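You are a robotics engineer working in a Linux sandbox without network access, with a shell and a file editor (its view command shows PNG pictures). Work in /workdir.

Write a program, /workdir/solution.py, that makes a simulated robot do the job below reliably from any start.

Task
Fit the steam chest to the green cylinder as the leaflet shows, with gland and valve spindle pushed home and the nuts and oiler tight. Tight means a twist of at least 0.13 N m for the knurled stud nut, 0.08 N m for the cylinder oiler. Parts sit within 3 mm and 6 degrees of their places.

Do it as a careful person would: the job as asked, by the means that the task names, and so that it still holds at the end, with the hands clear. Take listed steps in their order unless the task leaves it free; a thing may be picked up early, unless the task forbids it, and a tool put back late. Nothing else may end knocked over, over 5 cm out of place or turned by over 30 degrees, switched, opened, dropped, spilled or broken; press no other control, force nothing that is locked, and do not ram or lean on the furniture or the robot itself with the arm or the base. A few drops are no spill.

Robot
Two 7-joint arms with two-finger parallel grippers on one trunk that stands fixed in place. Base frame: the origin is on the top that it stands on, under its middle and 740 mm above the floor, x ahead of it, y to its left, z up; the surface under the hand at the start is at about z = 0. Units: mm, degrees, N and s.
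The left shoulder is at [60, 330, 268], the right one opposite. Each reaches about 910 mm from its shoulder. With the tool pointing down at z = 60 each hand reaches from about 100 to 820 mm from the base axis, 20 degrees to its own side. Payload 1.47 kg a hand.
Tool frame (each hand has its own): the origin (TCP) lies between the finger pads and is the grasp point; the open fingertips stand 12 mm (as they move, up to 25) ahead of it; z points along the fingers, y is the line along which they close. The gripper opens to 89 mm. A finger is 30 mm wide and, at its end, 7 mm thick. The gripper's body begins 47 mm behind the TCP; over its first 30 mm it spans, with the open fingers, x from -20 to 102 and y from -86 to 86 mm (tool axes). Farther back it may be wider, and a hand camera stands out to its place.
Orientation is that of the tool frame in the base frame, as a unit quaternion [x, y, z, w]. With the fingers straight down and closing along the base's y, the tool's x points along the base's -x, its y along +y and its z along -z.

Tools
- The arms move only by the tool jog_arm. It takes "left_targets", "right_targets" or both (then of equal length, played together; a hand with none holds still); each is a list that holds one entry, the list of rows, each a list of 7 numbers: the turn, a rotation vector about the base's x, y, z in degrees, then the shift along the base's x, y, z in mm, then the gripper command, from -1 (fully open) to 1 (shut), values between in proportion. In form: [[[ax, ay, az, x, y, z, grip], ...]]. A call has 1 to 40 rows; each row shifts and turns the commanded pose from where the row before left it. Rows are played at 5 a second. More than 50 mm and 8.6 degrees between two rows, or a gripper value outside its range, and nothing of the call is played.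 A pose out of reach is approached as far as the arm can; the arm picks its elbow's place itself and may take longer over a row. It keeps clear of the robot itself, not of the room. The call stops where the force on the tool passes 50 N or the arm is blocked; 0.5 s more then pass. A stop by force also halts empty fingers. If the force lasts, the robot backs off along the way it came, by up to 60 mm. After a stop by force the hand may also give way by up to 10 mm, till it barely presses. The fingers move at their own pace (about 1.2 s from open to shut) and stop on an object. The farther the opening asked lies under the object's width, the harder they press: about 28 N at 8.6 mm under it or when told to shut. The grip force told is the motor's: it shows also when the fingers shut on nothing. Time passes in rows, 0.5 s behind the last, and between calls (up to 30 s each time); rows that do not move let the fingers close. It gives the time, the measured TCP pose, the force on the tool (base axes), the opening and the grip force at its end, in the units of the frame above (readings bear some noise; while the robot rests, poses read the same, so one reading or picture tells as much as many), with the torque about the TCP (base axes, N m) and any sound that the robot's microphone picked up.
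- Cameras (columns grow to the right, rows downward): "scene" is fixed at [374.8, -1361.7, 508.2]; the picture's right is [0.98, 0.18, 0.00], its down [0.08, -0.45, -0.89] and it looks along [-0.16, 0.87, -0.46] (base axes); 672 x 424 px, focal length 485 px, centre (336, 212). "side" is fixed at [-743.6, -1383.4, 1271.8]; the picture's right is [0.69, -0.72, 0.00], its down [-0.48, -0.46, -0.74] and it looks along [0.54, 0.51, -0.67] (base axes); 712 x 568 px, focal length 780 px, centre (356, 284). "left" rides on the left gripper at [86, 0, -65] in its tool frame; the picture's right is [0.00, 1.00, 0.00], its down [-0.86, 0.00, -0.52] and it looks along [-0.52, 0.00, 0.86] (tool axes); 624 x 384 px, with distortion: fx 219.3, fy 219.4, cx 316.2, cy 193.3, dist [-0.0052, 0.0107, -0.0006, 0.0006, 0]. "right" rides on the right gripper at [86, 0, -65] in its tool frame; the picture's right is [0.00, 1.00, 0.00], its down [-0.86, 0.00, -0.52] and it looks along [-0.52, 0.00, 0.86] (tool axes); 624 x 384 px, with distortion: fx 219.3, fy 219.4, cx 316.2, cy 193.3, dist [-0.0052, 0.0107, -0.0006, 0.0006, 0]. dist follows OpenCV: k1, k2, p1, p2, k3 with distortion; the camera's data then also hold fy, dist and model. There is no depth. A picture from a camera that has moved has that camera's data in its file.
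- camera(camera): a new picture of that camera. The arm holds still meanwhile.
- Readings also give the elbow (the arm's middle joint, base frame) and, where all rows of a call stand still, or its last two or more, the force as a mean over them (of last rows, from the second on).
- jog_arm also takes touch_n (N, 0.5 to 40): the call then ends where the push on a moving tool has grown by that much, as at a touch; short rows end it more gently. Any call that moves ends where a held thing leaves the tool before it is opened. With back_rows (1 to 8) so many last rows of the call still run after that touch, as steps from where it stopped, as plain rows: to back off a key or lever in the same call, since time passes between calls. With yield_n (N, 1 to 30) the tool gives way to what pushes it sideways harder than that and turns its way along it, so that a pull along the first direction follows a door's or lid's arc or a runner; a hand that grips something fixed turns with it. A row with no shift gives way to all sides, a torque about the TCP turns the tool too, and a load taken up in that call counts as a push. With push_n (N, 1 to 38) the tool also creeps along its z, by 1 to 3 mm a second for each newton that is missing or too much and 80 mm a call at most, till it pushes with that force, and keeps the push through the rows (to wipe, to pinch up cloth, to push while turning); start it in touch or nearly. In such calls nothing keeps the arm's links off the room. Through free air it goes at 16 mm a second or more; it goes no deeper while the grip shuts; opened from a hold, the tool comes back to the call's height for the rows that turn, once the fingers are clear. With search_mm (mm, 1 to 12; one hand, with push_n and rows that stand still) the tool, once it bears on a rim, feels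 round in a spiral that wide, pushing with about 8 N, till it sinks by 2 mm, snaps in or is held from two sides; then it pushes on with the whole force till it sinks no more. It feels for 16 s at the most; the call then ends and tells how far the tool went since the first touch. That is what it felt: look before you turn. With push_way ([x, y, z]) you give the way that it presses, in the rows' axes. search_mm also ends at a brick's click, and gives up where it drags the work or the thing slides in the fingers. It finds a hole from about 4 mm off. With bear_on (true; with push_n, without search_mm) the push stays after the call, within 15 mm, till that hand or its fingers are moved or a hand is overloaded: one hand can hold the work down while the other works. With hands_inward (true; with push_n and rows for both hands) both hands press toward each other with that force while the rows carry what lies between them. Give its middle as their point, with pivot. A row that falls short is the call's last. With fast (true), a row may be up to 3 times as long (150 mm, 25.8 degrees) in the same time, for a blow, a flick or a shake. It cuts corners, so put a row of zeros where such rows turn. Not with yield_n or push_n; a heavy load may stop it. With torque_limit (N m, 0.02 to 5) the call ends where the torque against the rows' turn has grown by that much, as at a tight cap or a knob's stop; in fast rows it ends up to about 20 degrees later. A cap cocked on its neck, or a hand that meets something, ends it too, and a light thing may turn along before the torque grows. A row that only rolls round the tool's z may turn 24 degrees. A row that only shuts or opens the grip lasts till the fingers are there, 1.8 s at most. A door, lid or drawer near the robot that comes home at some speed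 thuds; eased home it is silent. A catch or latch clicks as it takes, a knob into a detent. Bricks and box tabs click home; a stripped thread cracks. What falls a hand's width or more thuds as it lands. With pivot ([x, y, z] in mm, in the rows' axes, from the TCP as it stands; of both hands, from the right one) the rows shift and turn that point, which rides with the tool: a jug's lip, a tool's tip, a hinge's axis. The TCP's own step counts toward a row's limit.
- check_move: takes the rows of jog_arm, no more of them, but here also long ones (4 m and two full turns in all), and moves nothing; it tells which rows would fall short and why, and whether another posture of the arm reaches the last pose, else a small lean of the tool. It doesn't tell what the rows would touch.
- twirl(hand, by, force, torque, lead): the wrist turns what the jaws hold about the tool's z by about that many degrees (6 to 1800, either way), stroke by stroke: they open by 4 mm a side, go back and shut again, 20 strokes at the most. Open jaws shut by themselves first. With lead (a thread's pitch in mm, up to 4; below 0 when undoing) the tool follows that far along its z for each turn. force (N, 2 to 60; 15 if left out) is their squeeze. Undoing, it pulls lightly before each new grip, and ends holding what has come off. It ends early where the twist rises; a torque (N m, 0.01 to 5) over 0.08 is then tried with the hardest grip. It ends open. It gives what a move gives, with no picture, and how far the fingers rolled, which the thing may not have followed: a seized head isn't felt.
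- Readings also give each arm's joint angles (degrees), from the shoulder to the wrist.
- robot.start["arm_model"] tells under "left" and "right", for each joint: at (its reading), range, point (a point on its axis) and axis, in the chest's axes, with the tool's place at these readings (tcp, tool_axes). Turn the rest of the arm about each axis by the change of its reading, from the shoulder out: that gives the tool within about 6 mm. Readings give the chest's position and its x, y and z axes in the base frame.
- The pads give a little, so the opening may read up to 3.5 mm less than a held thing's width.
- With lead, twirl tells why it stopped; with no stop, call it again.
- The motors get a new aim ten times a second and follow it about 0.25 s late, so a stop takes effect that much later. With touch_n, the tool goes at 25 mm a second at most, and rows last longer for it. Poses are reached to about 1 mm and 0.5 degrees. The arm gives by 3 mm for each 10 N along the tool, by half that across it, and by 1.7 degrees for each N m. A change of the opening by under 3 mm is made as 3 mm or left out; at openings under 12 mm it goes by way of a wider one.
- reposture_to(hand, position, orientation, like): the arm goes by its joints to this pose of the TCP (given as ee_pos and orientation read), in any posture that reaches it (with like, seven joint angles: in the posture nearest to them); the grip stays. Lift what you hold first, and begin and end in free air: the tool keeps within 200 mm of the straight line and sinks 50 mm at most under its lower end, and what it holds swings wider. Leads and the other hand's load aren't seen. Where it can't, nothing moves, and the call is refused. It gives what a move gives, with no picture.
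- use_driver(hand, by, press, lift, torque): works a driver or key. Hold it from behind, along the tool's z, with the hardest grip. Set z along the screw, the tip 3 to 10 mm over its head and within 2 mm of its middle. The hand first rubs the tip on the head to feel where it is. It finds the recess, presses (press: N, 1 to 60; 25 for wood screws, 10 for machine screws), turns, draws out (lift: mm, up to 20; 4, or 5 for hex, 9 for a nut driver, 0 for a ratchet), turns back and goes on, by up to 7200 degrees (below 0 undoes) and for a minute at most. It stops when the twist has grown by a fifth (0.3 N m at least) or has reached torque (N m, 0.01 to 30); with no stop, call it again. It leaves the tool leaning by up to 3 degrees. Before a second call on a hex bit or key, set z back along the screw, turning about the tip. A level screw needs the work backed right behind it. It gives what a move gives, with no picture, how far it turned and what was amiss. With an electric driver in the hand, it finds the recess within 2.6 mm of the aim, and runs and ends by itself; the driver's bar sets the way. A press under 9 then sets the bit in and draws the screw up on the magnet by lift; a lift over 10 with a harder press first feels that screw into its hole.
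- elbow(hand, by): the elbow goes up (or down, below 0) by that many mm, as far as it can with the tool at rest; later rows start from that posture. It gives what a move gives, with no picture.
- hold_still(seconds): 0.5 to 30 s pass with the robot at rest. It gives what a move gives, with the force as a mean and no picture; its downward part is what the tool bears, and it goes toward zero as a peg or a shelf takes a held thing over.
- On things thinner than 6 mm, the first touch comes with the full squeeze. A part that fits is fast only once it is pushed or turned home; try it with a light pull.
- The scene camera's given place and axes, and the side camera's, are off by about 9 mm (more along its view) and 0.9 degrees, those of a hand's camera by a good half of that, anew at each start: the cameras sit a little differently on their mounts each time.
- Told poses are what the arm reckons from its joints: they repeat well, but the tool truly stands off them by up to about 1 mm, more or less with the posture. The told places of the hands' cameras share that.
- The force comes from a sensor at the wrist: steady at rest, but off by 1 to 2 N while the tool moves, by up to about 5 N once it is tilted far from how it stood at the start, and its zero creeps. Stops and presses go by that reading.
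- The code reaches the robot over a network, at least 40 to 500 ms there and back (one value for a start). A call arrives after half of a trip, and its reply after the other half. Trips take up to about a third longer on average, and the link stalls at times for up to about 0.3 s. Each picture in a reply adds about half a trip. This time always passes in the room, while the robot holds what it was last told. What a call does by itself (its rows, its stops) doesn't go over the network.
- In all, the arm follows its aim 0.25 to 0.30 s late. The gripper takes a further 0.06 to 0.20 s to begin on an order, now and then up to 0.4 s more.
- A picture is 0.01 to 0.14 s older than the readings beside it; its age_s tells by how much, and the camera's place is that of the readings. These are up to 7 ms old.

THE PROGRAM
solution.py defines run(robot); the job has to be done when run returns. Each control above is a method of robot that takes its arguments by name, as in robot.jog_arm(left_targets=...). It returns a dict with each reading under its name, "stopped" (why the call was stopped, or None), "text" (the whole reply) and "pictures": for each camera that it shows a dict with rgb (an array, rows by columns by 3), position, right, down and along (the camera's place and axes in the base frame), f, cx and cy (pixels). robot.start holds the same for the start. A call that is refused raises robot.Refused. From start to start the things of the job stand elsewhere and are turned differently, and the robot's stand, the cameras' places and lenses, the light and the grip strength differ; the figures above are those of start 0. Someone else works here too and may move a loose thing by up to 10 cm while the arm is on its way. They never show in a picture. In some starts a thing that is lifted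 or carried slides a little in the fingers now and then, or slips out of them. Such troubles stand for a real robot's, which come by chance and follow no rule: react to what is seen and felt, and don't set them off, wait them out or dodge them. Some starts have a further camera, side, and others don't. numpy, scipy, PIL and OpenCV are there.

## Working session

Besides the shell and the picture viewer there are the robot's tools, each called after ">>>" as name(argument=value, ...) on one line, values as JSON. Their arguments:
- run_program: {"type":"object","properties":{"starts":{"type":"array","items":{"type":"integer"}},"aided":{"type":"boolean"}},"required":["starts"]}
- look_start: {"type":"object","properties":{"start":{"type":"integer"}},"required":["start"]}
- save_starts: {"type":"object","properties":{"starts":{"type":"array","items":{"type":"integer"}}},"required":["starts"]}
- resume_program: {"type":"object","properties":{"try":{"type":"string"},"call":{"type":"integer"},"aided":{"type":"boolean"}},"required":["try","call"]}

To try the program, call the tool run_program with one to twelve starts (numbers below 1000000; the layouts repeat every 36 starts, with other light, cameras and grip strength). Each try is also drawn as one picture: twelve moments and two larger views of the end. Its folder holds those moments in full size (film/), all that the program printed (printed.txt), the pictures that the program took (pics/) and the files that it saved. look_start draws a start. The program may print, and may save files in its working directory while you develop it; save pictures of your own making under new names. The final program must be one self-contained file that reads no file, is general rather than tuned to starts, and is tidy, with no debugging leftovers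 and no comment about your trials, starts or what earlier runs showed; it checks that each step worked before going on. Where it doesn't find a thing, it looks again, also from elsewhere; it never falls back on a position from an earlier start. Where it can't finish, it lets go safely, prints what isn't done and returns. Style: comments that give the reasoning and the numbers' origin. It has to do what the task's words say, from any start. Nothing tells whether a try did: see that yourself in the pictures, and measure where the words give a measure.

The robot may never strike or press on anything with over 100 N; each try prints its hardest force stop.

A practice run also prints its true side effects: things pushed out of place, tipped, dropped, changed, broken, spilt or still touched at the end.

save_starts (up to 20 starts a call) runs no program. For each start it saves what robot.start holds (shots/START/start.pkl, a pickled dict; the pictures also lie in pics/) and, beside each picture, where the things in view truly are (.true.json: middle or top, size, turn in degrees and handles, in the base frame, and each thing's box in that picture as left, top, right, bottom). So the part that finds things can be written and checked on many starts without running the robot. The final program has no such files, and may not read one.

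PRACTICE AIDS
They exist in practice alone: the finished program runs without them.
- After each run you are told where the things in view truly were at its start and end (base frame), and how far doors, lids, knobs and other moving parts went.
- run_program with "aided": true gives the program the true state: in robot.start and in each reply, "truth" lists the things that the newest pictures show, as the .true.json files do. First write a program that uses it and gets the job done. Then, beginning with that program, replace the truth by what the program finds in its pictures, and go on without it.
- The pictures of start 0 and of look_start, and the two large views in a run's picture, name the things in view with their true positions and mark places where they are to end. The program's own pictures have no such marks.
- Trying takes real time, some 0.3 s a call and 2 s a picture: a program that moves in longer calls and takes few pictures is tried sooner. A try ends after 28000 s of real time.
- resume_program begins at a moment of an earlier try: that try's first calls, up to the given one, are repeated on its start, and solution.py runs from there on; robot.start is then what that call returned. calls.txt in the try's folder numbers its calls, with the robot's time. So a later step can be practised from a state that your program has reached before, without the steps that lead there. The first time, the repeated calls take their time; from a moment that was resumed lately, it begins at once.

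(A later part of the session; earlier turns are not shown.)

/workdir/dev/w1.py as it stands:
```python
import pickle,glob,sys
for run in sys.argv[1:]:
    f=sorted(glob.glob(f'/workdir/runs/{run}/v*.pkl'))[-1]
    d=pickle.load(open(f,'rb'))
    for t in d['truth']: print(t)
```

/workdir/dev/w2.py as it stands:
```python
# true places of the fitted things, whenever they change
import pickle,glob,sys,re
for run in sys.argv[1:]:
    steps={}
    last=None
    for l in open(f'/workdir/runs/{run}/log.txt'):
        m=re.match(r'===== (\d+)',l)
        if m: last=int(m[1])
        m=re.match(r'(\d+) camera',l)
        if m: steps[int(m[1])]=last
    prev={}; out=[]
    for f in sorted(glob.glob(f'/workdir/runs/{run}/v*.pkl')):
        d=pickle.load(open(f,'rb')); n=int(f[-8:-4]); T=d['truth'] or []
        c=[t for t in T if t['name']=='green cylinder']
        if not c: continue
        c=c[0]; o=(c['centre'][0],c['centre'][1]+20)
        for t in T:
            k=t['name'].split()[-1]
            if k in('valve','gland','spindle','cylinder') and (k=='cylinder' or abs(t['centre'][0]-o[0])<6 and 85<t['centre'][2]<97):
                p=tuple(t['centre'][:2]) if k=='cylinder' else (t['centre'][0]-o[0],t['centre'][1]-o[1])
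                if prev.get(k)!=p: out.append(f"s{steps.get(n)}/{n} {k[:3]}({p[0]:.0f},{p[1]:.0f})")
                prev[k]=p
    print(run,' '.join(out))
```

```bash
cd /workdir && python dev/w1.py 044_start56; python dev/w2.py 044_start56 044_start1 044_start5; dev/L 044_start56 4 200 | head -75 | tail -62
```

```text
{'name': 'copper gasket', 'centre': [295.0, 15.0, 79.0], 'size': [96.0, 58.0, 2.0], 'yaw': 90.0, 'tilt': 0, 'foot_top_z': [78.0, 80.0]}
{'name': 'steam chest', 'centre': [296.0, 14.0, 93.0], 'size': [96.0, 58.0, 26.0], 'yaw': -90.0, 'tilt': 0, 'foot_top_z': [80.0, 106.0]}
{'name': 'slide valve', 'centre': [296.0, 16.0, 89.0], 'size': [30.0, 28.0, 22.0], 'yaw': -90.0, 'tilt': 0, 'foot_top_z': [78.0, 100.0]}
{'name': 'brass gland', 'centre': [296.0, -41.0, 92.0], 'size': [26.0, 23.0, 20.0], 'yaw': -90.0, 'tilt': 12, 'foot_top_z': [79.0, 105.0]}
{'name': 'valve spindle', 'centre': [296.0, -15.0, 93.0], 'size': [128.0, 15.0, 15.0], 'yaw': -91.0, 'tilt': 34, 'foot_top_z': [80.0, 105.0]}
{'name': 'copper gasket', 'centre': [296.0, 14.0, 107.0], 'size': [96.0, 58.0, 2.0], 'yaw': 89.0, 'tilt': 0, 'foot_top_z': [106.0, 108.0]}
{'name': 'chest cover', 'centre': [296.0, 15.0, 121.0], 'size': [96.0, 58.0, 26.0], 'yaw': -90.0, 'tilt': 0, 'foot_top_z': [108.0, 134.0]}
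{'name': 'cylinder oiler', 'centre': [296.0, 15.0, 145.0], 'size': [26.0, 26.0, 38.0], 'yaw': 95.0, 'tilt': 0, 'foot_top_z': [126.0, 164.0]}
{'name': 'knurled stud nut', 'centre': [275.0, 54.0, 122.0], 'size': [18.0, 18.0, 12.0], 'yaw': 168.0, 'tilt': 0, 'foot_top_z': [116.0, 128.0]}
{'name': 'knurled stud nut', 'centre': [317.0, -26.0, 122.0], 'size': [18.0, 18.0, 12.0], 'yaw': -47.0, 'tilt': 0, 'foot_top_z': [116.0, 128.0]}
{'name': 'knurled stud nut', 'centre': [318.0, 54.0, 122.0], 'size': [18.0, 18.0, 12.0], 'yaw': 129.0, 'tilt': 0, 'foot_top_z': [116.0, 128.0]}
{'name': 'knurled stud nut', 'centre': [274.0, -26.0, 122.0], 'size': [18.0, 18.0, 12.0], 'yaw': -16.0, 'tilt': 0, 'foot_top_z': [116.0, 128.0]}
{'name': 'green cylinder', 'centre': [296.0, -5.0, 65.0], 'size': [162.0, 100.0, 130.0], 'yaw': -90.0, 'tilt': 0, 'foot_top_z': [0.0, 130.0]}
{'name': 'leaflet', 'centre': [598.0, 20.0, 133.0], 'size': [420.0, 193.0, 265.0], 'yaw': -88.0, 'tilt': 0, 'foot_top_z': [0.0, 265.0]}
{'name': 'steel spoke', 'centre': [256.0, 681.0, 22.0], 'size': [90.0, 16.0, 4.0], 'yaw': 1.0, 'tilt': 0, 'foot_top_z': [20.0, 24.0]}
{'name': 'steel spoke', 'centre': [256.0, 642.0, 22.0], 'size': [90.0, 16.0, 4.0], 'yaw': 0.0, 'tilt': 0, 'foot_top_z': [20.0, 24.0]}
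044_start56 s0/5 cyl(296,-4) s2/102 val(-1,0) s4/148 gla(0,-67) s4/164 gla(1,-50) s5/183 spi(2,-136) s5/203 val(0,0) s5/203 spi(1,-23) s5/220 gla(1,-49) s5/238 gla(1,-50) s5/238 spi(0,-23) s6/267 spi(1,-23) s8/475 gla(0,-54) s8/475 spi(0,-29) s9/505 val(0,1) s9/505 gla(0,-55) s10/667 spi(0,-30) s11/695 gla(0,-56) s12/765 cyl(296,-5)
044_start1 s0/5 cyl(296,96) s2/104 val(-1,2) s2/120 val(0,0) s2/136 val(0,-1) s4/185 gla(-1,-65) s4/206 gla(-1,-50) s5/224 spi(1,-132) s5/242 gla(1,-49) s5/242 spi(1,-22) s6/275 val(1,-1) s6/275 spi(1,-23) s7/306 val(0,-1) s8/404 val(1,-2) s8/404 gla(1,-50) s8/404 cyl(296,97) s9/436 val(0,-2) s9/436 gla(0,-50) s9/436 spi(0,-24) s9/436 cyl(297,97) s10/514 val(1,-2) s10/514 gla(1,-51) s10/514 spi(1,-24) s10/514 cyl(296,97) s11/593 val(1,-1) s12/683 val(0,-1) s12/683 gla(1,-50)
044_start5 s0/5 cyl(296,-4) s2/102 val(2,0) s2/119 val(0,-2) s4/198 gla(1,-69) s4/217 gla(1,-50) s5/235 spi(-2,-134) s5/253 gla(-1,-49) s5/253 spi(-1,-22) s6/296 gla(0,-49) s6/296 spi(0,-22) s7/324 spi(0,-23) s8/370 gla(0,-50) s8/516 spi(-1,-23) s9/544 val(-1,-2) s9/544 spi(-1,-24) s10/673 val(0,-2) s10/673 gla(0,-51) s10/673 spi(0,-24) s10/673 cyl(295,-4)
147 258s r 13 {'touch_n': 5} [296.4 -68.9 108.6 -90. 0. 0.3] e [ 0.2 -0. -0.9] F [-0.4,0.1,-0.3] T [-0.03,-0.05,0.0] w 22.8 J7 -51.4 
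148 camera right
 # assembly [296.04 14.33 -0.62 -89.1 -0.03 0. ] [0.57,0.0,0.26,0.56]
149 259s r 1 [297.8 -68.5 108.9 -89.2 0. 0.3] e [ 0.1 0. -0.4] F [-0.5,-0.1,-0.1] T [-0.01,-0.08,0.01] w 22.8 J7 -52.1 
150 260s r 1 {'touch_n': 5} [297.6 -68.6 108.8 -89.2 0. 0.3] e [-0.1 -0.1 -0.2] F [-0.5,0.0,0.1] T [-0.03,-0.08,0.01] w 22.8 J7 -52.1 
151 262s r 17 {'touch_n': 3} [297.9 -63.1 108.6 -89.2 0. 0.3] e [ 0.5 -14.6 -0.3] F [-0.3,-0.9,-0.3] T [0.0,-0.05,-0.01] w 22.8 J7 -51.0 stopped in row 6: TOUCH
 # slide gland 12.6 [ 0.2 -0.9 -0.4 0.03 0.03 -0.02]
152 268s r 24 {'push_n': 3,'push_way': [-0.02,1.0,-0.0]} [297.6 -58.5 109.9 -89. 0.3 -0. ] e [-0.3 4.6 1.3] F [-0.4,-0.2,0.0] T [0.02,-0.06,0.01] w 22.8 J7 -50.2 
153 269s r 13 {'touch_n': 3} [297.7 -53.3 109.8 -89. 0.2 -0. ] e [ 0.1 -9.4 1.2] F [-0.8,0.0,0.2] T [0.04,-0.03,0.02] w 22.8 J7 -49.3 stopped in row 7: TOUCH
 # slide gland 2.8 [-0.3 0. 0.1 0.07 0.05 0.01]
154 275s r 24 {'push_n': 3,'push_way': [-0.02,1.0,-0.0]} [297.4 -51.3 109.7 -89.2 0.4 0.2] e [-0.3 2. -0.1] F [-2.2,-3.7,2.3] T [-0.01,-0.01,0.03] w 22.8 J7 -48.3 
155 276s r 1 [297.3 -51.3 109.7 -89.4 0.4 0.2] e [-0. 0. -0.5] F [-0.5,-3.0,1.3] T [-0.05,-0.06,0.0] w 22.8 J7 -48.2 
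156 277s r 5 {'touch_n': 3} [297.3 -51.4 109.7 -89.2 0.3 0.3] e [ 0.1 -4.9 -0.5] F [-0.3,-1.2,0.2] T [0.01,-0.04,0.0] w 22.8 J7 -48.4 stopped in row 3: TOUCH
 # slide gland 1.0 [ 0.2 -1.2 0.1 0.04 0.04 -0.01]
157 279s r 6 {'push_n': 6,'push_way': [-0.02,1.0,-0.0]} [297.3 -51.3 109.7 -89.5 0.4 0.1] e [0. 0.1 0. ] F [0.4,-5.4,1.6] T [-0.05,-0.09,-0.03] w 22.8 J7 -48.2 
158 280s r 1 [297.4 -51.5 109.6 -89. -0. -0.2] e [ 0.1 1.4 -0.1] F [0.5,-3.3,0.3] T [-0.02,-0.08,-0.03] w 22.8 J7 -49.1 
 # eased 1.0 [ 1. -3.3 0.2 0.01 0. -0.04]
159 281s r 1 [297.3 -50.5 109.8 -89. -0. -0.2] e [-0. 2.4 0.1] F [-0.5,-0.3,0.2] T [0.05,-0.08,0.0] w 34.8 J7 -48.9 
160 282s r 3 [297. -50.8 119.7 -89. -0. -0.2] e [-0.3 2.1 -0. ] F [-0.3,-0.1,0.4] T [0.02,-0.04,0.0] w 34.8 J7 -49.7 
161 283s r 3 [297.2 -50.8 154.9 -89. -0. -0.2] e [0.2 0. 0.2] F [-0.5,-0.5,-0.1] T [0.08,-0.08,0.0] w 34.8 J7 -51.5 
163 284s r 1 [297.2 -78.8 172.1 -89. -0.2 0. ] e [-0.3 -0.2 -0.3] F [-0.1,-0.2,0.2] T [0.03,0.0,0.0] w 88.8 J7 -56.4 
164 camera right
 # assembly [296.38 14.62 -0.3 -89.4 -0.01 0. ] [0.5,0.0,0.36,0.78,0.88]
 # seated gland [ 0.06 1. -0.12] [ 0.27 0.85 -0.04] 0.88 0.5 [296.38 14.62 -0.3 -89.4 -0.01 0. ]
===== 5 the valve spindle cpu 41 real 317
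165 check right 13 right hand would fall short: row 13 (row 13: joint 2,4 at its end (1 is at the shoulder); short by 56.0 mm and 0.0 degrees; another posture of the arm reaches the last p
167 288s r 10 [ 261.3 -308.6 94. -123.9 10. 0.2] e [ 1.4 0.1 -0.2] F [0.1,-0.2,0.2] T [0.03,0.02,-0.01] w 28.4 J7 -48.3 
168 camera right
170 290s r 1 [ 260.6 -309.8 94.1 -122.9 10. 0.1] e [ 0.2 -0.9 -0.1] F [-0.1,0.1,0.3] T [-0.01,-0.02,0.0] w 28.4 J7 -49.3 
171 293s r 14 {'touch_n': 6} [ 261. -308.7 39.3 -123. 10.1 0.1] e [0.6 0.2 0.1] F [-0.3,0.2,0.5] T [-0.03,-0.06,0.03] w 28.4 J7 -45.8 
172 295s r 1 [ 260.8 -308.7 39.3 -123. 10.1 0.1] e [0.3 0.2 0.1] F [-0.4,0.1,0.5] T [-0.02,-0.06,0.02] w 14.8 J7 -45.8 
173 296s r 3 [ 260.8 -309. 48.3 -123. 10. 0.2] e [ 0.3 -0.1 1.1] F [-0.1,-0.1,0.5] T [0.02,-0.03,-0.01] w 14.8 J7 -46.6 
174 297s r 3 [ 260.9 -309.1 70. -123. 10.1 0.1] e [ 0.3 -0.2 0.6] F [-0.3,-0.3,-0.3] T [0.03,-0.02,0.01] w 14.8 J7 -47.8 
176 300s r 11 [297.1 -77.5 179.9 -89.4 10. 0. ] e [-0.2 0.3 0.6] F [0.1,0.0,-0.1] T [0.0,0.02,0.01] w 14.8 J7 -46.2 
177 camera right
 # assembly [296.73 14.42 -0.09 -89.51 0.01 -0.01] [0.63,0.0,0.3,1.0,0.61]
178 302s r 5 [ 298.2 -175. 179.3 -89.4 10.1 0.2] e [-0.3 -0.5 -0.1] F [0.0,0.2,-0.1] T [-0.04,-0.01,0.0] w 14.8 J7 -60.3 
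179 306s r 15 {'touch_n': 5} [ 298.2 -175.3 105.8 -89.5 10.3 0. ] e [-0.3 -0.8 -0.8] F [-0.2,0.1,0.0] T [-0.03,-0.03,0.01] w 14.8 J7 -56.3 
180 306s r 1 [ 298.9 -174.2 106. -89.5 10.3 0.2] e [ 0.2 -0.1 -0.4] F [-0.1,0.1,0.0] T [-0.01,-0.01,0.01] w 14.8 J7 -56.1 
181 307s r 1 [ 298.8 -174.2 106. -89.5 10.3 0.2] e [ 0.3 0.2 -0.4] F [-0.1,-0.1,-0.1] T [0.01,-0.02,0.01] w 14.8 J7 -56.1 
182 308s r 1 [ 297.8 -175.4 105.8 -89.5 10.1 0.2] e [-0.5 -0.7 -0.6] F [-0.1,0.0,-0.1] T [0.0,-0.02,0.0] w 14.8 J7 -56.3 
183 camera right
 # assembly [296.73 14.42 -0.09 -89.51 0. 0. ] [0.0,0.0,0.0,0.0,0.0]
184 309s r 1 [ 298.9 -172.1 106.5 -89.5 10.3 0.2] e [ 0.4 -0.2 0.1] F [-0.1,-0.3,-0.2] T [0.03,-0.03,0.0] w 14.8 J7 -55.8 
185 310s r 1 {'touch_n': 5} [ 298.9 -172. 105.3 -90. 10.3 0.2] e [ 0.4 -0.1 -0.4] F [-0.3,0.0,0.1] T [0.01,-0.04,0.01] w 14.8 J7 -55.2 
186 311s r 1 [ 297.7 -172.5 105.3 -90. 10.3 0.2] e [-0.6 -0.6 -0.3] F [-0.2,-0.1,0.1] T [0.01,-0.02,0.01] w 14.8 J7 -55.3 
187 312s r 1 [ 298.6 -172.1 105.1 -90. 10.3 0.2] e [-0.3 -0.6 -0.5] F [-0.2,-0.1,0.1] T [0.01,-0.03,0.0] w 14.8 J7 -55.2 
188 320s r 40 {'touch_n': 3} [ 298.9 -124. 105.9 -89.9 10.2 0.2] e [ 0.4 -0.3 0.3] F [-0.9,0.0,0.3] T [0.06,-0.04,0.07] w 14.8 J7 -47.6 
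189 323s r 40 {'touch_n': 3} [ 298.8 -114.4 105.8 -89.8 10.2 0.1] e [ 0.7 -38.4 0.2] F [-1.4,0.0,0.5] T [0.11,-0.07,0.09] w 14.8 J7 -46.0 stopped in row 9: TOUCH
190 324s r 1 [ 298.7 -114.6 105.7 -89.9 10.2 0.2] e [ 0.1 -0.2 -0.2] F [-1.4,0.1,0.6] T [0.09,-0.08,0.09] w 14.8 J7 -46.0 
 # slide spindle 52.7 [-1.2 0.2 0.5 0.08 -0.05 0.09]
191 329s r 24 {'push_n': 3,'push_way': [-0.01,1.0,-0.0]} [298.2 -91.6 105.4 -90. 10. 0.4] e [-0.4 22.8 -0.5] F [-0.6,-0.1,0.3] T [0.02,-0.05,0.02] w 14.8 J7 -41.9 
192 332s r 40 {'touch_n': 3} [298.3 -77.2 105.7 -89.9 9.9 0.3] e [ 0.3 -33.2 -0.2] F [-1.0,0.0,0.3] T [0.08,0.0,0.07] w 14.8 J7 -39.3 stopped in row 14: TOUCH
 # slide spindle 15.2 [-0.8 0.1 0.2 0.07 0.03 0.07]
193 338s r 24 {'push_n': 3,'push_way': [-0.01,1.0,-0.0]} [297.9 -62.1 106.2 -89.8 10.4 0.3] e [-0.4 15.1 0.5] F [-2.3,-4.2,2.0] T [0.02,0.0,0.05] w 14.8 J7 -36.0 
194 339s r 1 [297.7 -62.1 106.1 -89.9 10.3 0.4] e [-0. 0. 0.] F [-0.2,-3.5,0.9] T [0.01,-0.05,0.04] w 14.8 J7 -35.9 
195 340s r 15 {'touch_n': 3} [297.7 -62.2 106.1 -89.9 10.1 0.4] e [ 0.1 -17.3 0. ] F [-0.3,-1.2,0.1] T [0.05,-0.03,0.0] w 14.8 J7 -36.1 stopped in row 3: TOUCH
 # slide spindle 0.3 [-0.1 -1.1 0. 0.04 0. 0. ]
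196 342s r 6 {'push_n': 6,'push_way': [-0.01,1.0,-0.0]} [297.6 -62.1 105.9 -89.9 10.3 0.1] e [-0.1 0.1 -0.2] F [-0.9,-4.8,0.0] T [-0.08,-0.04,0.05] w 14.8 J7 -36.1 
197 342s r 1 [297.6 -62. 105.9 -89.8 10.5 0.1] e [-0.1 1.5 -0.2] F [-0.4,-3.5,1.0] T [0.02,-0.09,0.04] w 14.8 J7 -36.0 
 # eased 0.1 [-0.2 -3.4 0.9 0.01 -0.06 0.04]
198 344s r 1 [297.5 -60.8 106.1 -89.9 9.9 -0. ] e [-0.2 2.7 0. ] F [-0.3,0.0,0.1] T [0.01,-0.04,0.01] w 26.4 J7 -36.5 
```

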